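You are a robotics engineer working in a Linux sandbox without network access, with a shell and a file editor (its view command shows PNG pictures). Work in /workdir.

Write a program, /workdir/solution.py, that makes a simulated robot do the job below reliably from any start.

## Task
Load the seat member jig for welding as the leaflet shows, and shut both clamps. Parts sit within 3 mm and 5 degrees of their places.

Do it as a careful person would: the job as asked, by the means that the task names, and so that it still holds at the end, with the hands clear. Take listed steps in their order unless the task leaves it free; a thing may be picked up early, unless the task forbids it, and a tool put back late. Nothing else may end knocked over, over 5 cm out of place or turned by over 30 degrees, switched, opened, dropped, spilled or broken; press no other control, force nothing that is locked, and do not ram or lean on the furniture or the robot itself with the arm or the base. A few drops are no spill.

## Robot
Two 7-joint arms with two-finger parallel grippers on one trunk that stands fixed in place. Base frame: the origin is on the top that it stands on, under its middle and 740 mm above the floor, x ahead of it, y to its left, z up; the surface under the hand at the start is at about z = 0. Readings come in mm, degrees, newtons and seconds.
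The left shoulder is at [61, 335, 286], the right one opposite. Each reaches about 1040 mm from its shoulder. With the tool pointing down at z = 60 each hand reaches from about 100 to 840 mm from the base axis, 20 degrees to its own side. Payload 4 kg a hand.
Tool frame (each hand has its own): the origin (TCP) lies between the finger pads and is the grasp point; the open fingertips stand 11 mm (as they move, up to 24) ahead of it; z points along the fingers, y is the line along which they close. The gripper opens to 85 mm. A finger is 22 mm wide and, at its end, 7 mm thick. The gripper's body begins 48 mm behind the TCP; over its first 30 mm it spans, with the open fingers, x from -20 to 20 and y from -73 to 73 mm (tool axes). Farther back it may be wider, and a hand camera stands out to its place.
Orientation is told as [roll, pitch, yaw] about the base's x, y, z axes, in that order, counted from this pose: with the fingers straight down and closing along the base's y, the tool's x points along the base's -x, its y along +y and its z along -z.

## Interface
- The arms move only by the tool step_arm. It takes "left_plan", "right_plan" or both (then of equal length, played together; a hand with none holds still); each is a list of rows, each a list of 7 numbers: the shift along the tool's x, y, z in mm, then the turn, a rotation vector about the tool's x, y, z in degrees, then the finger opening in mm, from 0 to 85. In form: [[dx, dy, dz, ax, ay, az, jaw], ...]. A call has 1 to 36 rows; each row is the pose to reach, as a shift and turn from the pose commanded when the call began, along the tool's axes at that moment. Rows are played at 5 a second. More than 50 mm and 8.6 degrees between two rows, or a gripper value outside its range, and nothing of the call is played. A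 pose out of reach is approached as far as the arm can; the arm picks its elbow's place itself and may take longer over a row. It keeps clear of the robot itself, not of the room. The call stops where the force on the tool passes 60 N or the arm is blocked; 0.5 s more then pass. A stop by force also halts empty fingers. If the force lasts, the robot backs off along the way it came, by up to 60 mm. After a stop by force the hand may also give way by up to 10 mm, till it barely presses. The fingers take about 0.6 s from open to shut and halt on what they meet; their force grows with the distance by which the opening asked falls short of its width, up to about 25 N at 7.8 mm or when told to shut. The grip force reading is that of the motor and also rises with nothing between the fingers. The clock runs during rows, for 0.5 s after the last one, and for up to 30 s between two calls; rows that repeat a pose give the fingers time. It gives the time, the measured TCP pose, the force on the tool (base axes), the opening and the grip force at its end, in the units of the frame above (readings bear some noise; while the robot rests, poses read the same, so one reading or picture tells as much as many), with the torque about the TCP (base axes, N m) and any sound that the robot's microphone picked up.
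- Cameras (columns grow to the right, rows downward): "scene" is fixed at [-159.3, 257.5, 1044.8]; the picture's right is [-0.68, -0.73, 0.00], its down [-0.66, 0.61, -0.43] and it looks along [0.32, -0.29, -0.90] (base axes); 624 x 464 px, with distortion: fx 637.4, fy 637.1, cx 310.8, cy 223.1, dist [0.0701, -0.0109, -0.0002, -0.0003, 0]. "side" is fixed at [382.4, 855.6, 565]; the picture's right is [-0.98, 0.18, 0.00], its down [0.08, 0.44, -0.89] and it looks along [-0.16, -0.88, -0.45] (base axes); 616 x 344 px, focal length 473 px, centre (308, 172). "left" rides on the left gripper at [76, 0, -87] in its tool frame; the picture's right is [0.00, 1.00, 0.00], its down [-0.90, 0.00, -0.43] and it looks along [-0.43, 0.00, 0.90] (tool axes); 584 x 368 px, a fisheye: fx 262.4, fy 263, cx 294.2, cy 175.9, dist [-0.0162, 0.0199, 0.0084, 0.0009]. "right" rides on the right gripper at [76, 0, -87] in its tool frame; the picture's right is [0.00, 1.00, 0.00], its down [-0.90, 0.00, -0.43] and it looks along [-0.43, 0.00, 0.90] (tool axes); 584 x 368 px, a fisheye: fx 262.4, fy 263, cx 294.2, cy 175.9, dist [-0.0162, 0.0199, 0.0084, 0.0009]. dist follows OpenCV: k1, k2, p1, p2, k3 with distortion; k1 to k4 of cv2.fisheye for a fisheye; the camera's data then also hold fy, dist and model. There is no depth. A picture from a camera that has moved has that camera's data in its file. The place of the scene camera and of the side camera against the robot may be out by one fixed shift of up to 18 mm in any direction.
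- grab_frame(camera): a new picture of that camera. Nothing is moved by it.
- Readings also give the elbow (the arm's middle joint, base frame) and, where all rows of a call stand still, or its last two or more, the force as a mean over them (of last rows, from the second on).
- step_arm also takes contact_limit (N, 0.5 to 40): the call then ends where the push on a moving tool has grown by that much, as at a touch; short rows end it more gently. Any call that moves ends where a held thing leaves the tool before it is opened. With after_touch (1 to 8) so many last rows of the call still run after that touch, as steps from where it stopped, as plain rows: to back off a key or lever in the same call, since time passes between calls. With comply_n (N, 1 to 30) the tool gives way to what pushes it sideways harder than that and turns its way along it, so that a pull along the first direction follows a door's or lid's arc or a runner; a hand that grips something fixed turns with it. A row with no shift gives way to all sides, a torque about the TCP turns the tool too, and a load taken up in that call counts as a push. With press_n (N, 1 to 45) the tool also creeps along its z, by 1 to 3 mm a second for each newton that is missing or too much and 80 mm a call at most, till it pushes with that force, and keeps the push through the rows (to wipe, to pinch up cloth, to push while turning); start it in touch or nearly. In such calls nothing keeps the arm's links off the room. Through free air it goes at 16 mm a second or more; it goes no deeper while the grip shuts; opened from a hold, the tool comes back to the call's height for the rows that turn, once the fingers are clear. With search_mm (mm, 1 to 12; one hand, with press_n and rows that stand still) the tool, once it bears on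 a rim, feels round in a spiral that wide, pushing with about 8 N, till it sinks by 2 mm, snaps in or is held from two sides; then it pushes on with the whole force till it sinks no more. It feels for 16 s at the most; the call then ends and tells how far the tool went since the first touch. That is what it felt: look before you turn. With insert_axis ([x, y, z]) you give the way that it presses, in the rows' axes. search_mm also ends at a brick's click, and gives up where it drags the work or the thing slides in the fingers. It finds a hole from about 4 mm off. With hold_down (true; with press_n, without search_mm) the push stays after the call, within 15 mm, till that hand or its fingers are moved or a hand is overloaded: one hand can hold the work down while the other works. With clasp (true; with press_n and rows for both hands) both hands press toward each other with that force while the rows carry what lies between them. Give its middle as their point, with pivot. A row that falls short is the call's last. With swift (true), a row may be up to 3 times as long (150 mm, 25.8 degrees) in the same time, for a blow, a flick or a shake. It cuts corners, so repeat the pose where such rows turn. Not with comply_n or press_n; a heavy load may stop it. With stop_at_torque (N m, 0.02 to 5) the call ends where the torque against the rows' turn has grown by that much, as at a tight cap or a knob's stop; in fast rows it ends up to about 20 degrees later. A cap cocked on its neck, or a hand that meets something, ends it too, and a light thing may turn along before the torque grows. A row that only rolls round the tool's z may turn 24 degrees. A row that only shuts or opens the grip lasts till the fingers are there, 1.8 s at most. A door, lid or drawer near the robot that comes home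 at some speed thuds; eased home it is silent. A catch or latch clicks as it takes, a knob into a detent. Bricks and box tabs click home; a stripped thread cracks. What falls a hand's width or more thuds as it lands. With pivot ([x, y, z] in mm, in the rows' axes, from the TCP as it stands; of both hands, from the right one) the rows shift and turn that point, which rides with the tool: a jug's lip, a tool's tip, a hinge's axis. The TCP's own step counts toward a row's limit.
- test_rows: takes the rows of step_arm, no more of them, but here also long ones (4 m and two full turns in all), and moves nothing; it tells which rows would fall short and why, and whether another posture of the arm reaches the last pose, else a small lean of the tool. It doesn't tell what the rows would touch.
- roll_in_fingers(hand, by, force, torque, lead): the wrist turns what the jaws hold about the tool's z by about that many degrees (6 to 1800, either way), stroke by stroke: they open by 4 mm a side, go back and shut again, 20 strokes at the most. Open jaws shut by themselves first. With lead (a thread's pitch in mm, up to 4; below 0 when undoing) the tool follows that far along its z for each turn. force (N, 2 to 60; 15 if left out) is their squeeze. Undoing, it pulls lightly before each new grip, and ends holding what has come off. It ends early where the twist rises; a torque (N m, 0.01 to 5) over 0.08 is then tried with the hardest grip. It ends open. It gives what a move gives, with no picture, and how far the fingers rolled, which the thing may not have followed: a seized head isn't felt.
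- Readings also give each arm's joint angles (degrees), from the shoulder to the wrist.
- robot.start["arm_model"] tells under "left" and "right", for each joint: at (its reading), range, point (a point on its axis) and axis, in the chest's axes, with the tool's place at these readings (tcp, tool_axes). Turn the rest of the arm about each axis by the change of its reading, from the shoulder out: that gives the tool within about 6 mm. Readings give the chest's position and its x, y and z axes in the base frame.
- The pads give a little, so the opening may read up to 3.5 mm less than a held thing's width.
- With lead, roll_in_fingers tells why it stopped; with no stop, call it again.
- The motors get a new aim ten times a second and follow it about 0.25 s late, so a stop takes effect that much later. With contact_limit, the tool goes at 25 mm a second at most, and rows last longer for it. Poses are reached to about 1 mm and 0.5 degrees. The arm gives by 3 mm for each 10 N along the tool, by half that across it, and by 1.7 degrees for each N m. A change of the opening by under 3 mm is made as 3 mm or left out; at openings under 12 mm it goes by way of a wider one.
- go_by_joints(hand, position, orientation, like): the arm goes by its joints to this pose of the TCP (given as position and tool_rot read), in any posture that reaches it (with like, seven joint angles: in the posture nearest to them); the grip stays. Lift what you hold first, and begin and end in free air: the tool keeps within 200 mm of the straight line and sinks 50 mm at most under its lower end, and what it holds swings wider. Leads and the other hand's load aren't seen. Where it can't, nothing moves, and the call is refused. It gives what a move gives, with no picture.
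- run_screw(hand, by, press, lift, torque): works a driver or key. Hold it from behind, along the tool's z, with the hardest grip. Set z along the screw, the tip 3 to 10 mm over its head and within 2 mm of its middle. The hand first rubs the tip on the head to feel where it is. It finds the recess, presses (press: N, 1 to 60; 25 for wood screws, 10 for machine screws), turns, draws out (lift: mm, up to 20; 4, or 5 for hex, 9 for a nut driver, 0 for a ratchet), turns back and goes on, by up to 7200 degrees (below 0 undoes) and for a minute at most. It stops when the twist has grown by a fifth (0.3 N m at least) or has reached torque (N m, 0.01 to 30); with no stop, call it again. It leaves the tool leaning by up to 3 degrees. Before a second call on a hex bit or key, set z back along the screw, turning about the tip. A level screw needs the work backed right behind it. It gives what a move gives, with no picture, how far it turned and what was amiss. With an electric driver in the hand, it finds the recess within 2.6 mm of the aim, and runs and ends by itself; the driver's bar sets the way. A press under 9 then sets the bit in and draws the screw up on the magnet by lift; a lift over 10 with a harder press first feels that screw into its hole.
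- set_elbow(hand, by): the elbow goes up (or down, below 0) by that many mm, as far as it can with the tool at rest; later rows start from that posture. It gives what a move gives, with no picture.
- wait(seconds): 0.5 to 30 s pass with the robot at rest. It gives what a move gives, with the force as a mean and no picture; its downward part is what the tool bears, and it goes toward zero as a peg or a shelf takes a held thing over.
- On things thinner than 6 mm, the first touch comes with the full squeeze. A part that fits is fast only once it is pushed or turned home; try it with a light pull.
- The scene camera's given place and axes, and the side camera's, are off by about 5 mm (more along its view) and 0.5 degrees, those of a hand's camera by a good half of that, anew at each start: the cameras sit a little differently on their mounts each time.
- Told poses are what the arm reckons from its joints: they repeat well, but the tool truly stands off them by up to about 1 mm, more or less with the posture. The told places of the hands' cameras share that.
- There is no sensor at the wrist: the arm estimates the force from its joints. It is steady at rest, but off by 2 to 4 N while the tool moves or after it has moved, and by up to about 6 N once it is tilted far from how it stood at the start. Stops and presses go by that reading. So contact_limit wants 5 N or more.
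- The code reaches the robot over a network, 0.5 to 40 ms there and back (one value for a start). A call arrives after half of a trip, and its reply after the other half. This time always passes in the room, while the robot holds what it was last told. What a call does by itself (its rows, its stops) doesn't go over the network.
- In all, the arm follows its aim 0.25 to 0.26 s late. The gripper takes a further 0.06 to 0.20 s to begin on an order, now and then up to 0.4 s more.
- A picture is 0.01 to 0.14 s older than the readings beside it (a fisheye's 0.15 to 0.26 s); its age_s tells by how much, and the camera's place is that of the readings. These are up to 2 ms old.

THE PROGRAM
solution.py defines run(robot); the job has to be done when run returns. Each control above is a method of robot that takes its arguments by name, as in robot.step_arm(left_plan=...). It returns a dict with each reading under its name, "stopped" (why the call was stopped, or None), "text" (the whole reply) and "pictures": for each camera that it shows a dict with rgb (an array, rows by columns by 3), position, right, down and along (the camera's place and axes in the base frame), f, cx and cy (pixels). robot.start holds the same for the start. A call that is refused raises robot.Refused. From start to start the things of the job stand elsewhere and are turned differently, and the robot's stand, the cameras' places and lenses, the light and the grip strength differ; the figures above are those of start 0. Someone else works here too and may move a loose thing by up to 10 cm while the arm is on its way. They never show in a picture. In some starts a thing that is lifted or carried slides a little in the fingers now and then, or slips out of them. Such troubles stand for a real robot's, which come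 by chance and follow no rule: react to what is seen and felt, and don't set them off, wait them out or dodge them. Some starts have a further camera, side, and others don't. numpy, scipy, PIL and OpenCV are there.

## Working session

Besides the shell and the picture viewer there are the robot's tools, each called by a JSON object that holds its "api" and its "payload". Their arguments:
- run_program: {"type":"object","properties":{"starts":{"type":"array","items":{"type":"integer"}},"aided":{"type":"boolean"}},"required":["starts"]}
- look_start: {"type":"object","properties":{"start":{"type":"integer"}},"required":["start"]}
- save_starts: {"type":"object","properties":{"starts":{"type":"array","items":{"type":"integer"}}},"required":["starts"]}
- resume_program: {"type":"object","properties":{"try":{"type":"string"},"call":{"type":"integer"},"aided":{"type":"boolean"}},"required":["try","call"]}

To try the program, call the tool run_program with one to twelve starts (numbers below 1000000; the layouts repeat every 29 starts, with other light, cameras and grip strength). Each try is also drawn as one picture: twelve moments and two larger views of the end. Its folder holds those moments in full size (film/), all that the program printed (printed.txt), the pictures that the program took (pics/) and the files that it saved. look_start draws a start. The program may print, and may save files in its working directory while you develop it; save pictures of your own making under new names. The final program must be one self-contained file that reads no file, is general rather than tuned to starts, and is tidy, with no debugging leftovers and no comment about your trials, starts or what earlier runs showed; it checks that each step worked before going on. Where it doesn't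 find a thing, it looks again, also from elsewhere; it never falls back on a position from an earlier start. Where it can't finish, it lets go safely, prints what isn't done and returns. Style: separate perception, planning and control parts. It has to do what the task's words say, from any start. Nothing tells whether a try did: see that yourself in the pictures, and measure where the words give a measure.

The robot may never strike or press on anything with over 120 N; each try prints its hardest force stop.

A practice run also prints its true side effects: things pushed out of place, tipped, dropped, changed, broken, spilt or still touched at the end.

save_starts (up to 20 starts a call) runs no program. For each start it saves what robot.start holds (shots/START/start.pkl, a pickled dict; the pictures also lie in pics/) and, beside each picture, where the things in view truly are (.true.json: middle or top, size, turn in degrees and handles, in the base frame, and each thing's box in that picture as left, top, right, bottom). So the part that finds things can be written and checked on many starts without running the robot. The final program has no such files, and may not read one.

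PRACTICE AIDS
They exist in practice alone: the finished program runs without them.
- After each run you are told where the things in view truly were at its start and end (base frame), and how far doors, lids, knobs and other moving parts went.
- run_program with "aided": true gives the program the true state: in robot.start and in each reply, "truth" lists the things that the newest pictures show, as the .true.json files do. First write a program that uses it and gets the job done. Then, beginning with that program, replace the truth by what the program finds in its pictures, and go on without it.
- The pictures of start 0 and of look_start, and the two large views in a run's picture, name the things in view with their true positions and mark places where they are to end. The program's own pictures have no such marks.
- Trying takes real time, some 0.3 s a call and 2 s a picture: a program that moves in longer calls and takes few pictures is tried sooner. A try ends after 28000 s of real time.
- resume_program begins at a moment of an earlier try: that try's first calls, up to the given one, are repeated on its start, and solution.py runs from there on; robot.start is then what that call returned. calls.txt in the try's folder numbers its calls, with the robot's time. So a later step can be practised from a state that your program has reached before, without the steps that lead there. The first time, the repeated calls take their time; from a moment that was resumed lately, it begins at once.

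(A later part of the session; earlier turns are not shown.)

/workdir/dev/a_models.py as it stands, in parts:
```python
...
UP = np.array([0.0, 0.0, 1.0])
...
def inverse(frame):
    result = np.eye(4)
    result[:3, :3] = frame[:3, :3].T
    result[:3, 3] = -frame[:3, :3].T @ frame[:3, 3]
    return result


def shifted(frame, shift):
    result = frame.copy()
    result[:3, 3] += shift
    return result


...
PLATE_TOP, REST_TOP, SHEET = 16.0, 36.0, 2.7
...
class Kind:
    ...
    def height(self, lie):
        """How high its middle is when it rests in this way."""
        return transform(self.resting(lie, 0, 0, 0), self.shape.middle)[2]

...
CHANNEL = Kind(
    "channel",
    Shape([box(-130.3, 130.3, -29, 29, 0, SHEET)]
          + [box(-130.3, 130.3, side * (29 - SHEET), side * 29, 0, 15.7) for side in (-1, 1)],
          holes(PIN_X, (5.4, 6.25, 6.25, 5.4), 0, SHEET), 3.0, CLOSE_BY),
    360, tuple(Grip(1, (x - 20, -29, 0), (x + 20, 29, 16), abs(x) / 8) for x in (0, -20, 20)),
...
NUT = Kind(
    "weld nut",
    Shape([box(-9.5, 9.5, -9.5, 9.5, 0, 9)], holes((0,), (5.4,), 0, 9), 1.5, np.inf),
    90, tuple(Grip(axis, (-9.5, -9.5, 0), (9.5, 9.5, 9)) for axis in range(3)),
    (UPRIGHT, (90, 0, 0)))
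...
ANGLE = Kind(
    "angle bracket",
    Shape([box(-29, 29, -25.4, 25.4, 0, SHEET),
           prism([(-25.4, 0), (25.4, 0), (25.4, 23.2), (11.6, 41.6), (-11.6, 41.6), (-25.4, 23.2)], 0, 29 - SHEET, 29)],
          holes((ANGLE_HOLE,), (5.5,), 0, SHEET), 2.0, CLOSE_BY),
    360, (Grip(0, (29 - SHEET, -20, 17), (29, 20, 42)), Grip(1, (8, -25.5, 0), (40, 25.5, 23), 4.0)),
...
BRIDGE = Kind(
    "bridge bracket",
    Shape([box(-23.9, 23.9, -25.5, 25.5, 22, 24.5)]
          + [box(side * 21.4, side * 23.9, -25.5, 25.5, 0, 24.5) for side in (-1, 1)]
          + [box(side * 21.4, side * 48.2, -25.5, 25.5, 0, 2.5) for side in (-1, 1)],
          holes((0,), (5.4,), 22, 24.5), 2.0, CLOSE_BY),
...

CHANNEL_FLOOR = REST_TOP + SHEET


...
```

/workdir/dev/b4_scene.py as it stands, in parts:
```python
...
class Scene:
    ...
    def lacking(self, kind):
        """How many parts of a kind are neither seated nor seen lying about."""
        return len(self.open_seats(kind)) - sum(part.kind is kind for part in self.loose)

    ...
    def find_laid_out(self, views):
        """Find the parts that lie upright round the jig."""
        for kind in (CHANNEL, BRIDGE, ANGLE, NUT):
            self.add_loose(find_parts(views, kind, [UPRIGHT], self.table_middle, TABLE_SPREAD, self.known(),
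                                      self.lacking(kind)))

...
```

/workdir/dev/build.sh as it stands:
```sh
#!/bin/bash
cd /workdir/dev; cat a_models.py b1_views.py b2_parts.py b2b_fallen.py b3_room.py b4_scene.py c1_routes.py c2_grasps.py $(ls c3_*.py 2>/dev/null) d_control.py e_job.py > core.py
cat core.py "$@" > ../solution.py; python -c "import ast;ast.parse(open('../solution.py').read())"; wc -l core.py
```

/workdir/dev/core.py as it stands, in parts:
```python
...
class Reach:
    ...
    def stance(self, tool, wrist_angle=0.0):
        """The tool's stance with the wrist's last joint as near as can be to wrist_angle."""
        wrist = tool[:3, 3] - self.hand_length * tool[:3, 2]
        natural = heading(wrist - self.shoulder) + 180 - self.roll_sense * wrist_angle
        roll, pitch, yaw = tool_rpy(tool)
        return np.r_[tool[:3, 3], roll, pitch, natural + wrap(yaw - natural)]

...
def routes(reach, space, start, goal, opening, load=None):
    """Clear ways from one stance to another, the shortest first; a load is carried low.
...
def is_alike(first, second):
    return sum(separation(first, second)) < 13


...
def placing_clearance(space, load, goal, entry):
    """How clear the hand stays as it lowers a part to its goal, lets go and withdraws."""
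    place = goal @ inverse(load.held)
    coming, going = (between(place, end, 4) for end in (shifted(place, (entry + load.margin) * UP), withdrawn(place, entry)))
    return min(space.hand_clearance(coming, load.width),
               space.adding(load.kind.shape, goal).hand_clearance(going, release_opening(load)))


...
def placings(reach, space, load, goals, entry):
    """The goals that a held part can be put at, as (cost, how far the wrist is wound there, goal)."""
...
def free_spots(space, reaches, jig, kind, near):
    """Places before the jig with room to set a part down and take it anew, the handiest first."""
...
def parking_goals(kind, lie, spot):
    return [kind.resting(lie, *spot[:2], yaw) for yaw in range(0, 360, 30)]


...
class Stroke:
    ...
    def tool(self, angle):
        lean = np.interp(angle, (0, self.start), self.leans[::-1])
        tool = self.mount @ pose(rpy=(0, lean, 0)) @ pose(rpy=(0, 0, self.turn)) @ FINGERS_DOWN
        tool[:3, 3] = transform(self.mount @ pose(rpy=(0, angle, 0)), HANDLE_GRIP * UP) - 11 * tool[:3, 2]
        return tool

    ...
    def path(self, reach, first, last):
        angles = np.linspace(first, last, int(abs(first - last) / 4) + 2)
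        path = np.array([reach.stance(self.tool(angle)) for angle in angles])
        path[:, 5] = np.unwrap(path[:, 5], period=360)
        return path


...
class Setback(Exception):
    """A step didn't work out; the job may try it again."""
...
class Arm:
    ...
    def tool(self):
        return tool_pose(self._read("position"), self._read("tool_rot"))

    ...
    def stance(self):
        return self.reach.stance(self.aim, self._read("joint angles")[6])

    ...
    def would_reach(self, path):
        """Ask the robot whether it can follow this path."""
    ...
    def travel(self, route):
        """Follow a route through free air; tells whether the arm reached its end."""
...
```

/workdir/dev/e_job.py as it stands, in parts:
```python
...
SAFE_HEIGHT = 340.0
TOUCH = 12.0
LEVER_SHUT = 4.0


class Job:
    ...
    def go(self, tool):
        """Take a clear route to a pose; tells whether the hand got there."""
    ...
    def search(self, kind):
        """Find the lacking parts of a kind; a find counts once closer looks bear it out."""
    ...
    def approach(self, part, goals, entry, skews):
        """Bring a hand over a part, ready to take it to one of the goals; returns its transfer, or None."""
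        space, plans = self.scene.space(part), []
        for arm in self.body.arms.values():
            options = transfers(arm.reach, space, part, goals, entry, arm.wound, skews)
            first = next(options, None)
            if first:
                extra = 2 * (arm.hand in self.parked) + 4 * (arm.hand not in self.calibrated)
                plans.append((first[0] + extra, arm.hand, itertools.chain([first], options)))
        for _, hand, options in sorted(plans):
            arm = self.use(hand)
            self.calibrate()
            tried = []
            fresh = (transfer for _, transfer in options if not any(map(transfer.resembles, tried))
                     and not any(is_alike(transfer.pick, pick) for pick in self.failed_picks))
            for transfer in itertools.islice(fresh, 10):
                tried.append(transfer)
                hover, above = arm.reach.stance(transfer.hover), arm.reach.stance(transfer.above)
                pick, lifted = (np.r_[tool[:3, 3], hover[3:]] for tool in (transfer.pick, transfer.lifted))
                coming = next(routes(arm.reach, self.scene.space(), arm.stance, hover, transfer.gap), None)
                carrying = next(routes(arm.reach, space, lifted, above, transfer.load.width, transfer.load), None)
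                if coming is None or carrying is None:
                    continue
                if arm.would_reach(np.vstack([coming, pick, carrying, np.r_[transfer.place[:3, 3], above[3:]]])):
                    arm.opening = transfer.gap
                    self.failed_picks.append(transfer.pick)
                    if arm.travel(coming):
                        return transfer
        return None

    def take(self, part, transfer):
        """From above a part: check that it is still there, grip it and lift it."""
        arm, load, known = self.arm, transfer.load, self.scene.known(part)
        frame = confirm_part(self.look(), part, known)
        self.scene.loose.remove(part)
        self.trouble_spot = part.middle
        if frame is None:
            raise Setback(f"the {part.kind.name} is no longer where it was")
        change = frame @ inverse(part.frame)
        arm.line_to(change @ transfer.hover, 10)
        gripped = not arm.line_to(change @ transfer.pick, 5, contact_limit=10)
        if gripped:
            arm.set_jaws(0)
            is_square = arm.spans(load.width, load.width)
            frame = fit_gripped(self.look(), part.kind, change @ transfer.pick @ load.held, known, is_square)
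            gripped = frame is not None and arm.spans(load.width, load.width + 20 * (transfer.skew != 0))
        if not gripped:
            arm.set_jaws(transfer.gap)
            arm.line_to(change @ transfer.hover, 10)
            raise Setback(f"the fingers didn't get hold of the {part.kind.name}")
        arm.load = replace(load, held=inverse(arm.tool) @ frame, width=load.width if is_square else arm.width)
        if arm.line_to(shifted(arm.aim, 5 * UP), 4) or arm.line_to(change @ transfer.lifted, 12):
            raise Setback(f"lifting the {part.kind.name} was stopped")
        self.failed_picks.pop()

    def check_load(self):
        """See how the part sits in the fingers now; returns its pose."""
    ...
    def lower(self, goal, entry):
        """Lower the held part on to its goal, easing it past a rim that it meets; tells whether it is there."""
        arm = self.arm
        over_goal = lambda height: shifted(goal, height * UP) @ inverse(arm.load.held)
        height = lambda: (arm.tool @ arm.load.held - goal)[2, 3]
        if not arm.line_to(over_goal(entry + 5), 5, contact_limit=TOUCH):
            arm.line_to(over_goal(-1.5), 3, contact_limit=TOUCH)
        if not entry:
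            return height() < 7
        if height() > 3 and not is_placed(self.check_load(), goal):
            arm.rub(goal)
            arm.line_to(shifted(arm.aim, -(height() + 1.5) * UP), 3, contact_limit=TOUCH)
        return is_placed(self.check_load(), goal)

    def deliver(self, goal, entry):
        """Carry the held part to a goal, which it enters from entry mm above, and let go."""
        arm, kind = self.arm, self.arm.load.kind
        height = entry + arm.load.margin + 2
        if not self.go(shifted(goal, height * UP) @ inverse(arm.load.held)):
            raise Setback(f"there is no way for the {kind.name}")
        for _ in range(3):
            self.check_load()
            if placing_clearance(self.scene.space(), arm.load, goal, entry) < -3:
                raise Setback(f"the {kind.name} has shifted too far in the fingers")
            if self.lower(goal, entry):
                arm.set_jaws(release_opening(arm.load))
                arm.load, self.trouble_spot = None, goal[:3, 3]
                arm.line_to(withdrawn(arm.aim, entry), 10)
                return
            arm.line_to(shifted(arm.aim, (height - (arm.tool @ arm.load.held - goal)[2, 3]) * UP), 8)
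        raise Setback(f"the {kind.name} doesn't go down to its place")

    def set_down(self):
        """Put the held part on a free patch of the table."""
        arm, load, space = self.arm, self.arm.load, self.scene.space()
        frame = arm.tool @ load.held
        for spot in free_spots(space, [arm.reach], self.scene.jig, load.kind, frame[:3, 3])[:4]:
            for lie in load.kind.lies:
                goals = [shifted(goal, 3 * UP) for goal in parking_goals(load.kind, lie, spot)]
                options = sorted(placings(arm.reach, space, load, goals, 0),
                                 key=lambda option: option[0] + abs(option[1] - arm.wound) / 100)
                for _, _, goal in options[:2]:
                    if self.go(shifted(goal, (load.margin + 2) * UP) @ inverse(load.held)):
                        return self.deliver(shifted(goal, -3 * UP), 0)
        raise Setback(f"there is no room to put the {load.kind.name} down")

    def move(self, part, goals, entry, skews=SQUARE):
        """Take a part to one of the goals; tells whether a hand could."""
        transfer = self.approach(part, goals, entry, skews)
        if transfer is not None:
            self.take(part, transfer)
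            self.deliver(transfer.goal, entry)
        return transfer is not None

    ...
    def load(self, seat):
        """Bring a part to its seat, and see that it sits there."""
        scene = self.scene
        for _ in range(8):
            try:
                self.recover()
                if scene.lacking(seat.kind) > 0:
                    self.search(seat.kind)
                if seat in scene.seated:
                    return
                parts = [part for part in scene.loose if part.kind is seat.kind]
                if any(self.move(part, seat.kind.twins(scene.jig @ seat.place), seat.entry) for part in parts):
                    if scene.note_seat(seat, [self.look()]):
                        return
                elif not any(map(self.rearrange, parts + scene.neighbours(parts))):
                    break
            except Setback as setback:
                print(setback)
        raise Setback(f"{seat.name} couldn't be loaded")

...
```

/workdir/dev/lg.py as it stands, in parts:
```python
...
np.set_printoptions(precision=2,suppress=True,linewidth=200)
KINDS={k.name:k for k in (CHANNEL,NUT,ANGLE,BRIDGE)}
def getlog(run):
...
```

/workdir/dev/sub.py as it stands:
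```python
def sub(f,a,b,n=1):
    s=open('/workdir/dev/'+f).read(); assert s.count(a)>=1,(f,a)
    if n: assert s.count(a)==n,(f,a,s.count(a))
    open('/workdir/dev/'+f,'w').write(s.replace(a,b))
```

```bash
cd /workdir; python - <<'EOF'
import sys;sys.path.insert(0,'/workdir/dev')
from sub import sub
sub('e_job.py','''        if not entry:
            return height() < 7
''','''        if not entry:
            return height() < LET_FALL + 3
''')
sub('e_job.py','''            if placing_clearance(self.scene.space(), arm.load, goal, entry) < -3:
''','''            if placing_clearance(self.scene.space(), arm.load, goal if entry else shifted(goal, LET_FALL * UP), entry) < -3:
''')
sub('e_job.py','''TOUCH = 12.0
''','''TOUCH = 12.0
LET_FALL = 10.0
''')
s=open('dev/e_job.py').read()
i=s.index('    def set_down');j=s.index('    def move(')
s=s[:i]+'''    def set_down(self):
        """Put the held part on a free patch of the table; just above it, where the fingers would touch first."""
        arm, space = self.arm, self.scene.space()
        frame, load = self.check_load(), arm.load
        spots = free_spots(space, [arm.reach], self.scene.jig, load.kind, frame[:3, 3])[:4]
        for lie, gap, spot in itertools.product(load.kind.lies, (3.0, LET_FALL), spots):
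            goals = [shifted(goal, gap * UP) for goal in parking_goals(load.kind, lie, spot)]
            options = sorted(placings(arm.reach, space, load, goals, 0),
                             key=lambda option: option[0] + abs(option[1] - arm.wound) / 100)
            for _, _, goal in options[:2]:
                if self.go(shifted(goal, (load.margin + 2) * UP) @ inverse(load.held)):
                    return self.deliver(shifted(goal, -gap * UP), 0)
        raise Setback(f"there is no room to put the {load.kind.name} down")

'''+s[j:]
open('dev/e_job.py','w').write(s)
sub('e_job.py','''                if scene.lacking(seat.kind) > 0:
                    self.search(seat.kind)
''','''                for kind in KINDS:
                    if scene.lacking(kind) > 0:
                        self.search(kind)
''')
sub('b4_scene.py','for kind in (CHANNEL, BRIDGE, ANGLE, NUT):','for kind in KINDS:')
sub('a_models.py','''CHANNEL_FLOOR = REST_TOP + SHEET
''','''KINDS = (CHANNEL, BRIDGE, ANGLE, NUT)
CHANNEL_FLOOR = REST_TOP + SHEET
''')
s=open('dev/e_job.py').read()
i=s.index('            tried = []\n');j=s.index('    def take(')
s=s[:i]+'''            tried, barred = [], list(self.failed_picks)
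            fresh = (transfer for _, transfer in options if not any(map(transfer.resembles, tried))
                     and not any(is_alike(transfer.pick, pick) for pick in barred))
            for transfer in itertools.islice(fresh, 12):
                tried.append(transfer)
                hover, above = arm.reach.stance(transfer.hover), arm.reach.stance(transfer.above)
                pick, lifted = (np.r_[tool[:3, 3], hover[3:]] for tool in (transfer.pick, transfer.lifted))
                coming = next(routes(arm.reach, self.scene.space(), arm.stance, hover, transfer.gap), None)
                if coming is None or not arm.would_reach(np.vstack([coming, pick])):
                    barred.append(transfer.pick)
                    continue
                carrying = next(routes(arm.reach, space, lifted, above, transfer.load.width, transfer.load), None)
                place = np.r_[transfer.place[:3, 3], above[3:]]
                if carrying is not None and arm.would_reach(np.vstack([coming, pick, carrying, place])):
                    arm.opening = transfer.gap
                    self.failed_picks.append(transfer.pick)
                    if arm.travel(coming):
                        return transfer
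        return None

'''+s[j:]
open('dev/e_job.py','w').write(s)
EOF
sed -i 's/^KINDS={k.name:k for k in (CHANNEL,NUT,ANGLE,BRIDGE)}/KIND={k.name:k for k in KINDS}/; s/KINDS\[/KIND[/g' dev/lg.py; sed -i 's/KINDS\[/KIND[/g' dev/cases.py dev/t*.py; dev/build.sh z_debug.py z_inject.py
```

```text
2190 core.py
```

{"api": "run_program", "payload": {"starts": [0,101,102,103,104,105,106,107,108,109], "aided": true}}

```text
start 0: the program ran to its end; ended at 913 s after 557 calls; force stops 0; side effects: none; picture: runs/020_start0/film.png
truly, at the start (base frame, mm): pressed channel middle [169.0, 20.0, 8.0], turned -89.0 degrees; dark angle bracket middle [269.0, 265.0, 21.0], turned -87.0 degrees; gold bridge bracket middle [76.0, -158.0, 13.0], turned -73.0 degrees; large weld nut middle [293.0, 199.0, 5.0], turned 75.0 degrees; large weld nut middle [133.0, 249.0, 5.0], turned 32.0 degrees; leaflet middle [464.0, 590.0, 133.0], turned -90.0 degrees; leaflet middle [495.0, 5.0, 133.0], turned -91.0 degrees; red hold-down clamp middle [285.0, 160.0, 74.0], turned to 95.0 degrees (shut 0.0, open 95.0); yellow hold-down clamp middle [285.0, -259.0, 75.0], turned to 95.0 degrees (shut 0.0, open 95.0); red scrap tray middle [205.0, 440.0, 14.0], turned -90.0 degrees
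truly, at the end (base frame, mm): pressed channel middle [285.0, -50.0, 44.0], turned -90.0 degrees; dark angle bracket middle [285.0, 48.0, 60.0], turned -89.0 degrees; gold bridge bracket middle [286.0, -122.0, 51.0], turned -90.0 degrees; large weld nut middle [285.0, -52.0, 43.0], turned -180.0 degrees; large weld nut middle [285.0, -14.0, 43.0], turned 0.0 degrees; yellow hold-down clamp middle [285.0, -210.0, 102.0], turned to -0.0 degrees (shut 0.0, open 95.0); leaflet middle [495.0, 5.0, 133.0], turned -91.0 degrees; red hold-down clamp middle [285.0, 111.0, 103.0], turned to -0.0 degrees (shut 0.0, open 95.0); copper crown middle [85.0, 490.0, 11.0], turned -90.0 degrees; leaflet middle [464.0, 590.0, 133.0], turned -90.0 degrees; red scrap tray middle [205.0, 440.0, 14.0], turned -90.0 degrees
truly, parts that move: red hold-down clamp turns from 0 (shut) to 95 (open) degrees: 95 at the start, -0 to 95 on the way, -0 at the end; yellow hold-down clamp turns from 0 (shut) to 95 (open) degrees: 95 at the start, -0 to 95 on the way, -0 at the end
INJECTED drop of weld nut at [-74. -38. 129.]
INJECTED drop of angle bracket at [-112.  -54.  166.]
The jig is loaded and both clamps are shut.
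cpu 263

start 101: the program ran to its end; ended at 1207 s after 770 calls; force stops 1, the hardest at 64 N; side effects: none; picture: runs/020_start101/film.png
truly, at the start (base frame, mm): pressed channel middle [121.0, -137.0, 8.0], turned -86.0 degrees; dark angle bracket middle [227.0, 182.0, 21.0], turned -44.0 degrees; gold bridge bracket middle [231.0, -390.0, 13.0], turned -124.0 degrees; large weld nut middle [88.0, 179.0, 5.0], turned 76.0 degrees; large weld nut middle [82.0, 122.0, 5.0], turned -90.0 degrees; red hold-down clamp middle [285.0, 110.0, 74.0], turned to 95.0 degrees (shut 0.0, open 95.0); leaflet middle [481.0, -77.0, 133.0], turned -93.0 degrees; yellow hold-down clamp middle [285.0, -309.0, 75.0], turned to 95.0 degrees (shut 0.0, open 95.0)
truly, at the end (base frame, mm): 
truly, parts that move: red hold-down clamp turns from 0 (shut) to 95 (open) degrees: 95 at the start, 95 to 95 on the way, 95 at the end; yellow hold-down clamp turns from 0 (shut) to 95 (open) degrees: 95 at the start, 95 to 95 on the way, 95 at the end
INJECTED drop of channel at [  2. -61. 170.]
the right hand was stopped on its way: stopped in row 5 (right hand): the held thing left the tool
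INJECTED drop of bridge bracket at [120. -62. 241.]
the fingers didn't get hold of the bridge bracket
the fingers didn't get hold of the bridge bracket
the fingers didn't get hold of the bridge bracket
the right hand was stopped on its way: stopped in row 13 (right hand): the force on the tool passed its limit at 64 N (the reading
the fingers didn't get hold of the bridge bracket
the right hand was stopped on its way: stopped in row 18 (left hand): the arm was blocked (hand on the other arm)
the bridge bracket couldn't be loaded
Not done: loading the bridge bracket, shutting the red clamp, shutting the yellow clamp
cpu 395

start 102: the program ran to its end; ended at 839 s after 455 calls; force stops 0; side effects: none; picture: runs/020_start102/film.png
truly, at the start (base frame, mm): pressed channel middle [627.0, 303.0, 8.0], turned -46.0 degrees; dark angle bracket middle [467.0, 290.0, 21.0], turned -46.0 degrees; gold bridge bracket middle [697.0, 511.0, 13.0], turned -22.0 degrees; large weld nut middle [414.0, 153.0, 5.0], turned 175.0 degrees; large weld nut middle [556.0, 276.0, 5.0], turned 147.0 degrees; leaflet middle [302.0, 553.0, 133.0], turned 47.0 degrees; yellow hold-down clamp middle [583.0, 561.0, 75.0], turned to 95.0 degrees (shut 0.0, open 95.0); red hold-down clamp middle [287.0, 265.0, 74.0], turned to 95.0 degrees (shut 0.0, open 95.0); copper crown middle [194.0, -110.0, 11.0], turned 45.0 degrees; red scrap tray middle [145.0, 11.0, 14.0], turned 45.0 degrees
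truly, at the end (base frame, mm): pressed channel middle [435.0, 414.0, 44.0], turned 45.0 degrees; dark angle bracket middle [521.0, 245.0, 21.0], turned -60.0 degrees; gold bridge bracket middle [697.0, 511.0, 13.0], turned -22.0 degrees; large weld nut middle [410.0, 388.0, 43.0], turned -45.0 degrees; large weld nut middle [420.0, 375.0, 48.0], turned -172.0 degrees; red hold-down clamp middle [287.0, 265.0, 74.0], turned to 95.0 degrees (shut 0.0, open 95.0); yellow hold-down clamp middle [583.0, 561.0, 75.0], turned to 95.0 degrees (shut 0.0, open 95.0); leaflet middle [302.0, 553.0, 133.0], turned 47.0 degrees
truly, parts that move: yellow hold-down clamp turns from 0 (shut) to 95 (open) degrees: 95 at the start, 95 to 95 on the way, 95 at the end; red hold-down clamp turns from 0 (shut) to 95 (open) degrees: 95 at the start, 95 to 95 on the way, 95 at the end
INJECTED drop of weld nut at [-33. -26. 125.]
the second weld nut couldn't be loaded
Not done: loading the second weld nut, loading the angle bracket, loading the bridge bracket, shutting the red clamp, shutting the
cpu 353

start 103: the program ran to its end; ended at 430 s after 254 calls; force stops 0; side effects: none; picture: runs/020_start103/film.png
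truly, at the start (base frame, mm): pressed channel middle [138.0, 41.0, 8.0], turned -80.0 degrees; dark angle bracket middle [325.0, 274.0, 21.0], turned -24.0 degrees; gold bridge bracket middle [59.0, -185.0, 13.0], turned -34.0 degrees; large weld nut middle [149.0, 298.0, 5.0], turned -65.0 degrees; large weld nut middle [196.0, 249.0, 5.0], turned 38.0 degrees; leaflet middle [490.0, 99.0, 133.0], turned -89.0 degrees; leaflet middle [464.0, 640.0, 133.0], turned -90.0 degrees; red hold-down clamp middle [285.0, 210.0, 74.0], turned to 95.0 degrees (shut 0.0, open 95.0); yellow hold-down clamp middle [285.0, -209.0, 75.0], turned to 95.0 degrees (shut 0.0, open 95.0); red scrap tray middle [205.0, 490.0, 14.0], turned -90.0 degrees
truly, at the end (base frame, mm): pressed channel middle [285.0, 0.0, 44.0], turned -90.0 degrees; dark angle bracket middle [325.0, 274.0, 21.0], turned -24.0 degrees; gold bridge bracket middle [59.0, -185.0, 13.0], turned -34.0 degrees; large weld nut middle [271.0, 34.0, 48.0], turned 93.0 degrees; large weld nut middle [285.0, 36.0, 43.0], turned -1.0 degrees; red hold-down clamp middle [285.0, 210.0, 74.0], turned to 95.0 degrees (shut 0.0, open 95.0); yellow hold-down clamp middle [285.0, -209.0, 75.0], turned to 95.0 degrees (shut 0.0, open 95.0); leaflet middle [490.0, 99.0, 133.0], turned -89.0 degrees; burnt pin middle [91.0, 668.0, 35.0], turned -90.0 degrees; white pin middle [91.0, 716.0, 35.0], turned -90.0 degrees; blue pin middle [91.0, 764.0, 35.0], turned -90.0 degrees; copper crown middle [85.0, 540.0, 11.0], turned -90.0 degrees; red scrap tray middle [205.0, 490.0, 14.0], turned -90.0 degrees; thin green pin middle [91.0, 812.0, 35.0], turned -90.0 degrees; leaflet middle [464.0, 640.0, 133.0], turned -90.0 degrees
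truly, parts that move: red hold-down clamp turns from 0 (shut) to 95 (open) degrees: 95 at the start, 95 to 95 on the way, 95 at the end; yellow hold-down clamp turns from 0 (shut) to 95 (open) degrees: 95 at the start, 95 to 95 on the way, 95 at the end
INJECTED drop of weld nut at [-23. -29. 130.]
the weld nut is no longer where it was
the second weld nut couldn't be loaded
Not done: loading the second weld nut, loading the angle bracket, loading the bridge bracket, shutting the red clamp, shutting the
cpu 120

start 104: the program ran to its end; ended at 794 s after 440 calls; force stops 0; side effects: none; picture: runs/020_start104/film.png
truly, at the start (base frame, mm): pressed channel middle [620.0, 317.0, 8.0], turned 28.0 degrees; dark angle bracket middle [444.0, 217.0, 21.0], turned -49.0 degrees; gold bridge bracket middle [697.0, 601.0, 13.0], turned -20.0 degrees; large weld nut middle [547.0, 148.0, 5.0], turned -26.0 degrees; large weld nut middle [300.0, 40.0, 5.0], turned 16.0 degrees; leaflet middle [331.0, 599.0, 133.0], turned 47.0 degrees; yellow hold-down clamp middle [583.0, 561.0, 75.0], turned to 95.0 degrees (shut 0.0, open 95.0); red hold-down clamp middle [287.0, 265.0, 74.0], turned to 95.0 degrees (shut 0.0, open 95.0); copper crown middle [194.0, -110.0, 11.0], turned 45.0 degrees; red scrap tray middle [145.0, 11.0, 14.0], turned 45.0 degrees; burnt pin middle [100.0, -196.0, 35.0], turned 45.0 degrees
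truly, at the end (base frame, mm): pressed channel middle [435.0, 414.0, 44.0], turned 45.0 degrees; dark angle bracket middle [366.0, 345.0, 60.0], turned 44.0 degrees; gold bridge bracket middle [486.0, 464.0, 51.0], turned 45.0 degrees; large weld nut middle [437.0, 415.0, 43.0], turned -45.0 degrees; large weld nut middle [410.0, 388.0, 43.0], turned 45.0 degrees; yellow hold-down clamp middle [548.0, 526.0, 102.0], turned to 0.3 degrees (shut 0.0, open 95.0); leaflet middle [331.0, 599.0, 133.0], turned 47.0 degrees; red hold-down clamp middle [321.0, 300.0, 103.0], turned to -0.0 degrees (shut 0.0, open 95.0)
truly, parts that move: yellow hold-down clamp turns from 0 (shut) to 95 (open) degrees: 95 at the start, 0.3 to 95 on the way, 0.3 at the end; red hold-down clamp turns from 0 (shut) to 95 (open) degrees: 95 at the start, -0 to 95 on the way, -0 at the end
INJECTED drop of weld nut at [-50. -55. 124.]
INJECTED drop of angle bracket at [-113.  -83.  160.]
the fingers didn't get hold of the angle bracket
the angle bracket is no longer where it was
The jig is loaded and both clamps are shut.
cpu 205

start 105: the program ran to its end; ended at 1029 s after 584 calls; force stops 0; side effects: none; picture: runs/020_start105/film.png
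truly, at the start (base frame, mm): pressed channel middle [516.0, 299.0, 8.0], turned 43.0 degrees; dark angle bracket middle [399.0, 21.0, 21.0], turned -19.0 degrees; gold bridge bracket middle [767.0, 419.0, 13.0], turned 53.0 degrees; large weld nut middle [244.0, 100.0, 5.0], turned 136.0 degrees; large weld nut middle [273.0, 155.0, 5.0], turned 144.0 degrees; leaflet middle [347.0, 611.0, 133.0], turned 49.0 degrees; yellow hold-down clamp middle [583.0, 561.0, 75.0], turned to 95.0 degrees (shut 0.0, open 95.0); red hold-down clamp middle [287.0, 265.0, 74.0], turned to 95.0 degrees (shut 0.0, open 95.0); red scrap tray middle [145.0, 11.0, 14.0], turned 45.0 degrees; copper crown middle [194.0, -110.0, 11.0], turned 45.0 degrees
truly, at the end (base frame, mm): pressed channel middle [435.0, 414.0, 44.0], turned 45.0 degrees; dark angle bracket middle [366.0, 344.0, 60.0], turned 45.0 degrees; gold bridge bracket middle [486.0, 464.0, 51.0], turned 45.0 degrees; large weld nut middle [437.0, 415.0, 43.0], turned -135.0 degrees; large weld nut middle [410.0, 388.0, 43.0], turned 135.0 degrees; yellow hold-down clamp middle [548.0, 526.0, 102.0], turned to 0.2 degrees (shut 0.0, open 95.0); leaflet middle [347.0, 611.0, 133.0], turned 49.0 degrees; red hold-down clamp middle [321.0, 300.0, 103.0], turned to 0.0 degrees (shut 0.0, open 95.0)
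truly, parts that move: yellow hold-down clamp turns from 0 (shut) to 95 (open) degrees: 95 at the start, 0.2 to 95 on the way, 0.2 at the end; red hold-down clamp turns from 0 (shut) to 95 (open) degrees: 95 at the start, -0 to 95 on the way, 0 at the end
the left hand was stopped on its way: stopped in row 5 (left hand): the held thing left the tool
the left hand was stopped on its way: stopped in row 9 (left hand): the held thing left the tool
lifting the angle bracket was stopped
INJECTED drop of angle bracket at [-82. -27. 156.]
the angle bracket doesn't go down to its place
INJECTED drop of bridge bracket at [ 77. -75. 130.]
The jig is loaded and both clamps are shut.
cpu 251

start 106: the program ran to its end; ended at 714 s after 411 calls; force stops 0; side effects: none; picture: runs/020_start106/film.png
truly, at the start (base frame, mm): pressed channel middle [120.0, -47.0, 8.0], turned -95.0 degrees; dark angle bracket middle [332.0, 280.0, 21.0], turned 35.0 degrees; gold bridge bracket middle [191.0, -300.0, 13.0], turned 152.0 degrees; large weld nut middle [39.0, 205.0, 5.0], turned 21.0 degrees; large weld nut middle [45.0, 162.0, 5.0], turned 51.0 degrees; leaflet middle [481.0, -66.0, 133.0], turned -85.0 degrees; yellow hold-down clamp middle [285.0, -209.0, 75.0], turned to 95.0 degrees (shut 0.0, open 95.0); red hold-down clamp middle [285.0, 210.0, 74.0], turned to 95.0 degrees (shut 0.0, open 95.0); leaflet middle [464.0, 640.0, 133.0], turned -90.0 degrees
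truly, at the end (base frame, mm): pressed channel middle [285.0, 0.0, 44.0], turned -90.0 degrees; dark angle bracket middle [285.0, 98.0, 60.0], turned -91.0 degrees; gold bridge bracket middle [284.0, -72.0, 51.0], turned 90.0 degrees; large weld nut middle [285.0, -2.0, 43.0], turned -1.0 degrees; large weld nut middle [285.0, 35.0, 43.0], turned 90.0 degrees; yellow hold-down clamp middle [285.0, -160.0, 102.0], turned to 0.2 degrees (shut 0.0, open 95.0); leaflet middle [481.0, -66.0, 133.0], turned -85.0 degrees; red hold-down clamp middle [285.0, 161.0, 103.0], turned to 0.0 degrees (shut 0.0, open 95.0)
truly, parts that move: yellow hold-down clamp turns from 0 (shut) to 95 (open) degrees: 95 at the start, 0.2 to 95 on the way, 0.2 at the end; red hold-down clamp turns from 0 (shut) to 95 (open) degrees: 95 at the start, -0 to 95 on the way, 0 at the end
INJECTED drop of angle bracket at [-96. -83. 174.]
INJECTED drop of bridge bracket at [ 91. -63. 151.]
the bridge bracket is no longer where it was
The jig is loaded and both clamps are shut.
cpu 129

start 107: the program ran to its end; ended at 814 s after 445 calls; force stops 0; side effects: none; picture: runs/020_start107/film.png
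truly, at the start (base frame, mm): pressed channel middle [542.0, 273.0, 8.0], turned 14.0 degrees; dark angle bracket middle [417.0, 111.0, 21.0], turned -49.0 degrees; gold bridge bracket middle [645.0, 509.0, 13.0], turned -88.0 degrees; large weld nut middle [184.0, 212.0, 5.0], turned -66.0 degrees; large weld nut middle [280.0, 96.0, 5.0], turned -44.0 degrees; leaflet middle [369.0, 642.0, 133.0], turned 43.0 degrees; yellow hold-down clamp middle [583.0, 561.0, 75.0], turned to 95.0 degrees (shut 0.0, open 95.0); red hold-down clamp middle [287.0, 265.0, 74.0], turned to 95.0 degrees (shut 0.0, open 95.0); copper crown middle [194.0, -110.0, 11.0], turned 45.0 degrees; red scrap tray middle [145.0, 11.0, 14.0], turned 45.0 degrees; burnt pin middle [100.0, -196.0, 35.0], turned 45.0 degrees
truly, at the end (base frame, mm): pressed channel middle [435.0, 413.0, 44.0], turned 45.0 degrees; dark angle bracket middle [417.0, 111.0, 21.0], turned -49.0 degrees; gold bridge bracket middle [645.0, 509.0, 13.0], turned -88.0 degrees; large weld nut middle [402.0, 364.0, 43.0], turned -50.0 degrees; large weld nut middle [410.0, 388.0, 43.0], turned 134.0 degrees; red hold-down clamp middle [287.0, 265.0, 74.0], turned to 95.0 degrees (shut 0.0, open 95.0); yellow hold-down clamp middle [583.0, 561.0, 75.0], turned to 95.0 degrees (shut 0.0, open 95.0); leaflet middle [369.0, 642.0, 133.0], turned 43.0 degrees
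truly, parts that move: yellow hold-down clamp turns from 0 (shut) to 95 (open) degrees: 95 at the start, 95 to 95 on the way, 95 at the end; red hold-down clamp turns from 0 (shut) to 95 (open) degrees: 95 at the start, 95 to 95 on the way, 95 at the end
LACKING bridge bracket {((215.0, -81.0, 13.0), 0)}
INJECTED drop of weld nut at [-56. -16. 135.]
the weld nut has shifted too far in the fingers
the fingers didn't get hold of the weld nut
the fingers didn't get hold of the weld nut
the second weld nut couldn't be loaded
Not done: loading the second weld nut, loading the angle bracket, loading the bridge bracket, shutting the red clamp, shutting the
cpu 393

start 108: the program ran to its end; ended at 380 s after 218 calls; force stops 0; side effects: none; picture: runs/020_start108/film.png
truly, at the start (base frame, mm): pressed channel middle [79.0, -223.0, 8.0], turned 179.0 degrees; dark angle bracket middle [72.0, 96.0, 21.0], turned 91.0 degrees; gold bridge bracket middle [143.0, -52.0, 13.0], turned 58.0 degrees; large weld nut middle [253.0, 139.0, 5.0], turned 43.0 degrees; large weld nut middle [180.0, 225.0, 5.0], turned -160.0 degrees; red hold-down clamp middle [285.0, 110.0, 74.0], turned to 95.0 degrees (shut 0.0, open 95.0); leaflet middle [479.0, -200.0, 133.0], turned -95.0 degrees; yellow hold-down clamp middle [285.0, -309.0, 75.0], turned to 95.0 degrees (shut 0.0, open 95.0); leaflet middle [464.0, 540.0, 133.0], turned -90.0 degrees; red scrap tray middle [205.0, 390.0, 14.0], turned -90.0 degrees
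truly, at the end (base frame, mm): pressed channel middle [285.0, -101.0, 44.0], turned -90.0 degrees; dark angle bracket middle [72.0, 96.0, 21.0], turned 91.0 degrees; gold bridge bracket middle [143.0, -52.0, 13.0], turned 58.0 degrees; large weld nut middle [269.0, -46.0, 43.0], turned -1.0 degrees; large weld nut middle [190.0, 180.0, 5.0], turned 0.0 degrees; red hold-down clamp middle [285.0, 110.0, 74.0], turned to 95.0 degrees (shut 0.0, open 95.0); red scrap tray middle [205.0, 390.0, 14.0], turned -90.0 degrees; white pin middle [91.0, 616.0, 35.0], turned -90.0 degrees; blue pin middle [91.0, 664.0, 35.0], turned -90.0 degrees; leaflet middle [464.0, 540.0, 133.0], turned -90.0 degrees
truly, parts that move: red hold-down clamp turns from 0 (shut) to 95 (open) degrees: 95 at the start, 95 to 95 on the way, 95 at the end; yellow hold-down clamp turns from 0 (shut) to 95 (open) degrees: 95 at the start, 95 to 95 on the way, 95 at the end
INJECTED drop of weld nut at [-54. -19. 173.]
the weld nut has shifted too far in the fingers
the weld nut has shifted too far in the fingers
there is no room to put the weld nut down
there is no room to put the weld nut down
there is no room to put the weld nut down
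there is no room to put the weld nut down
there is no room to put the weld nut down
the first weld nut couldn't be loaded
there is no room to put the weld nut down
Not done: loading the first weld nut, loading the second weld nut, loading the angle bracket, loading the bridge bracket, shutting
cpu 73

start 109: the program ran to its end; ended at 670 s after 299 calls; force stops 0; side effects: none; picture: runs/020_start109/film.png
truly, at the start (base frame, mm): pressed channel middle [648.0, 317.0, 8.0], turned 117.0 degrees; dark angle bracket middle [526.0, 121.0, 21.0], turned -134.0 degrees; gold bridge bracket middle [672.0, 579.0, 13.0], turned 174.0 degrees; large weld nut middle [245.0, 59.0, 5.0], turned 72.0 degrees; large weld nut middle [480.0, 226.0, 5.0], turned -88.0 degrees; leaflet middle [300.0, 562.0, 133.0], turned 50.0 degrees; yellow hold-down clamp middle [583.0, 561.0, 75.0], turned to 95.0 degrees (shut 0.0, open 95.0); red hold-down clamp middle [287.0, 265.0, 74.0], turned to 95.0 degrees (shut 0.0, open 95.0); copper crown middle [194.0, -110.0, 11.0], turned 45.0 degrees; red scrap tray middle [145.0, 11.0, 14.0], turned 45.0 degrees
truly, at the end (base frame, mm): pressed channel middle [500.0, 345.0, 8.0], turned 45.0 degrees; dark angle bracket middle [526.0, 121.0, 21.0], turned -134.0 degrees; gold bridge bracket middle [672.0, 579.0, 13.0], turned 174.0 degrees; large weld nut middle [245.0, 59.0, 5.0], turned 72.0 degrees; large weld nut middle [480.0, 226.0, 5.0], turned -88.0 degrees; red hold-down clamp middle [287.0, 265.0, 74.0], turned to 95.0 degrees (shut 0.0, open 95.0); yellow hold-down clamp middle [583.0, 561.0, 75.0], turned to 95.0 degrees (shut 0.0, open 95.0); leaflet middle [300.0, 562.0, 133.0], turned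 50.0 degrees
truly, parts that move: yellow hold-down clamp turns from 0 (shut) to 95 (open) degrees: 95 at the start, 95 to 95 on the way, 95 at the end; red hold-down clamp turns from 0 (shut) to 95 (open) degrees: 95 at the start, 95 to 95 on the way, 95 at the end
INJECTED drop of channel at [ -1. -31. 180.]
the fingers didn't get hold of the channel
the fingers didn't get hold of the channel
the fingers didn't get hold of the channel
the fingers didn't get hold of the channel
the fingers didn't get hold of the channel
the fingers didn't get hold of the channel
the fingers didn't get hold of the channel
the channel couldn't be loaded
Not done: loading the channel, loading the first weld nut, loading the second weld nut, loading the angle bracket, loading the bri
cpu 372
```

```bash
cd /workdir; ls; ls dev; wc -l dev/a_models.py dev/b*.py dev/c[123]*.py dev/d_control.py dev/e_job.py; cat dev/build.sh; ls runs | tail -30
```

```text
data
dev
dev_bak4
pics
runs
shots
solution.py
start0
summ.py
summ2.py
a_models.py
b1_views.py
b2_parts.py
b2b_fallen.py
b3_room.py
b4_scene.py
build.sh
c1_routes.py
c2_grasps.py
c3_clamps.py
cases.py
core.py
d_control.py
e1.py
e2.py
e3.py
e_job.py
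e_survey.py
fitcore.py
jigpar.pkl
jigpar2.pkl
lg.py
lib0.py
m1.py
m2.py
sub.py
t1.py
t10.py
t11.py
t12.py
t13.py
t14.py
t15.py
t16.py
t2.py
t20.py
t21.py
t22.py
t23.py
t24.py
t25.py
t26.py
t27.py
t28.py
t29.py
t3.py
t30.py
t31.py
t32.py
t33.py
t34.py
t35.py
t36.py
t37.py
t38.py
t39.py
t4.py
t40.py
t41.py
t42.py
t5.py
t6.py
t7.py
t8.py
t9.py
util.py
z_debug.py
z_dropdata.py
z_inject.py
z_probe.py
   389 dev/a_models.py
   233 dev/b1_views.py
   221 dev/b2_parts.py
   127 dev/b2b_fallen.py
    41 dev/b3_room.py
   109 dev/b4_scene.py
   248 dev/c1_routes.py
   181 dev/c2_grasps.py
    45 dev/c3_clamps.py
   168 dev/d_control.py
   428 dev/e_job.py
  2190 total
#!/bin/bash
cd /workdir/dev; cat a_models.py b1_views.py b2_parts.py b2b_fallen.py b3_room.py b4_scene.py c1_routes.py c2_grasps.py $(ls c3_*.py 2>/dev/null) d_control.py e_job.py > core.py
cat core.py "$@" > ../solution.py; python -c "import ast;ast.parse(open('../solution.py').read())"; wc -l core.py
015_start33
015_start34
015_start37
015_start38
015_start39
015_start41
015_start44
015_start45
015_start47
015_start48
015_start52
016_start30
017_start0
017_start10
017_start20
017_start21
017_start28
017_start33
018_start0
019_start0
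020_start0
020_start101
020_start102
020_start103
020_start104
020_start105
020_start106
020_start107
020_start108
020_start109
```

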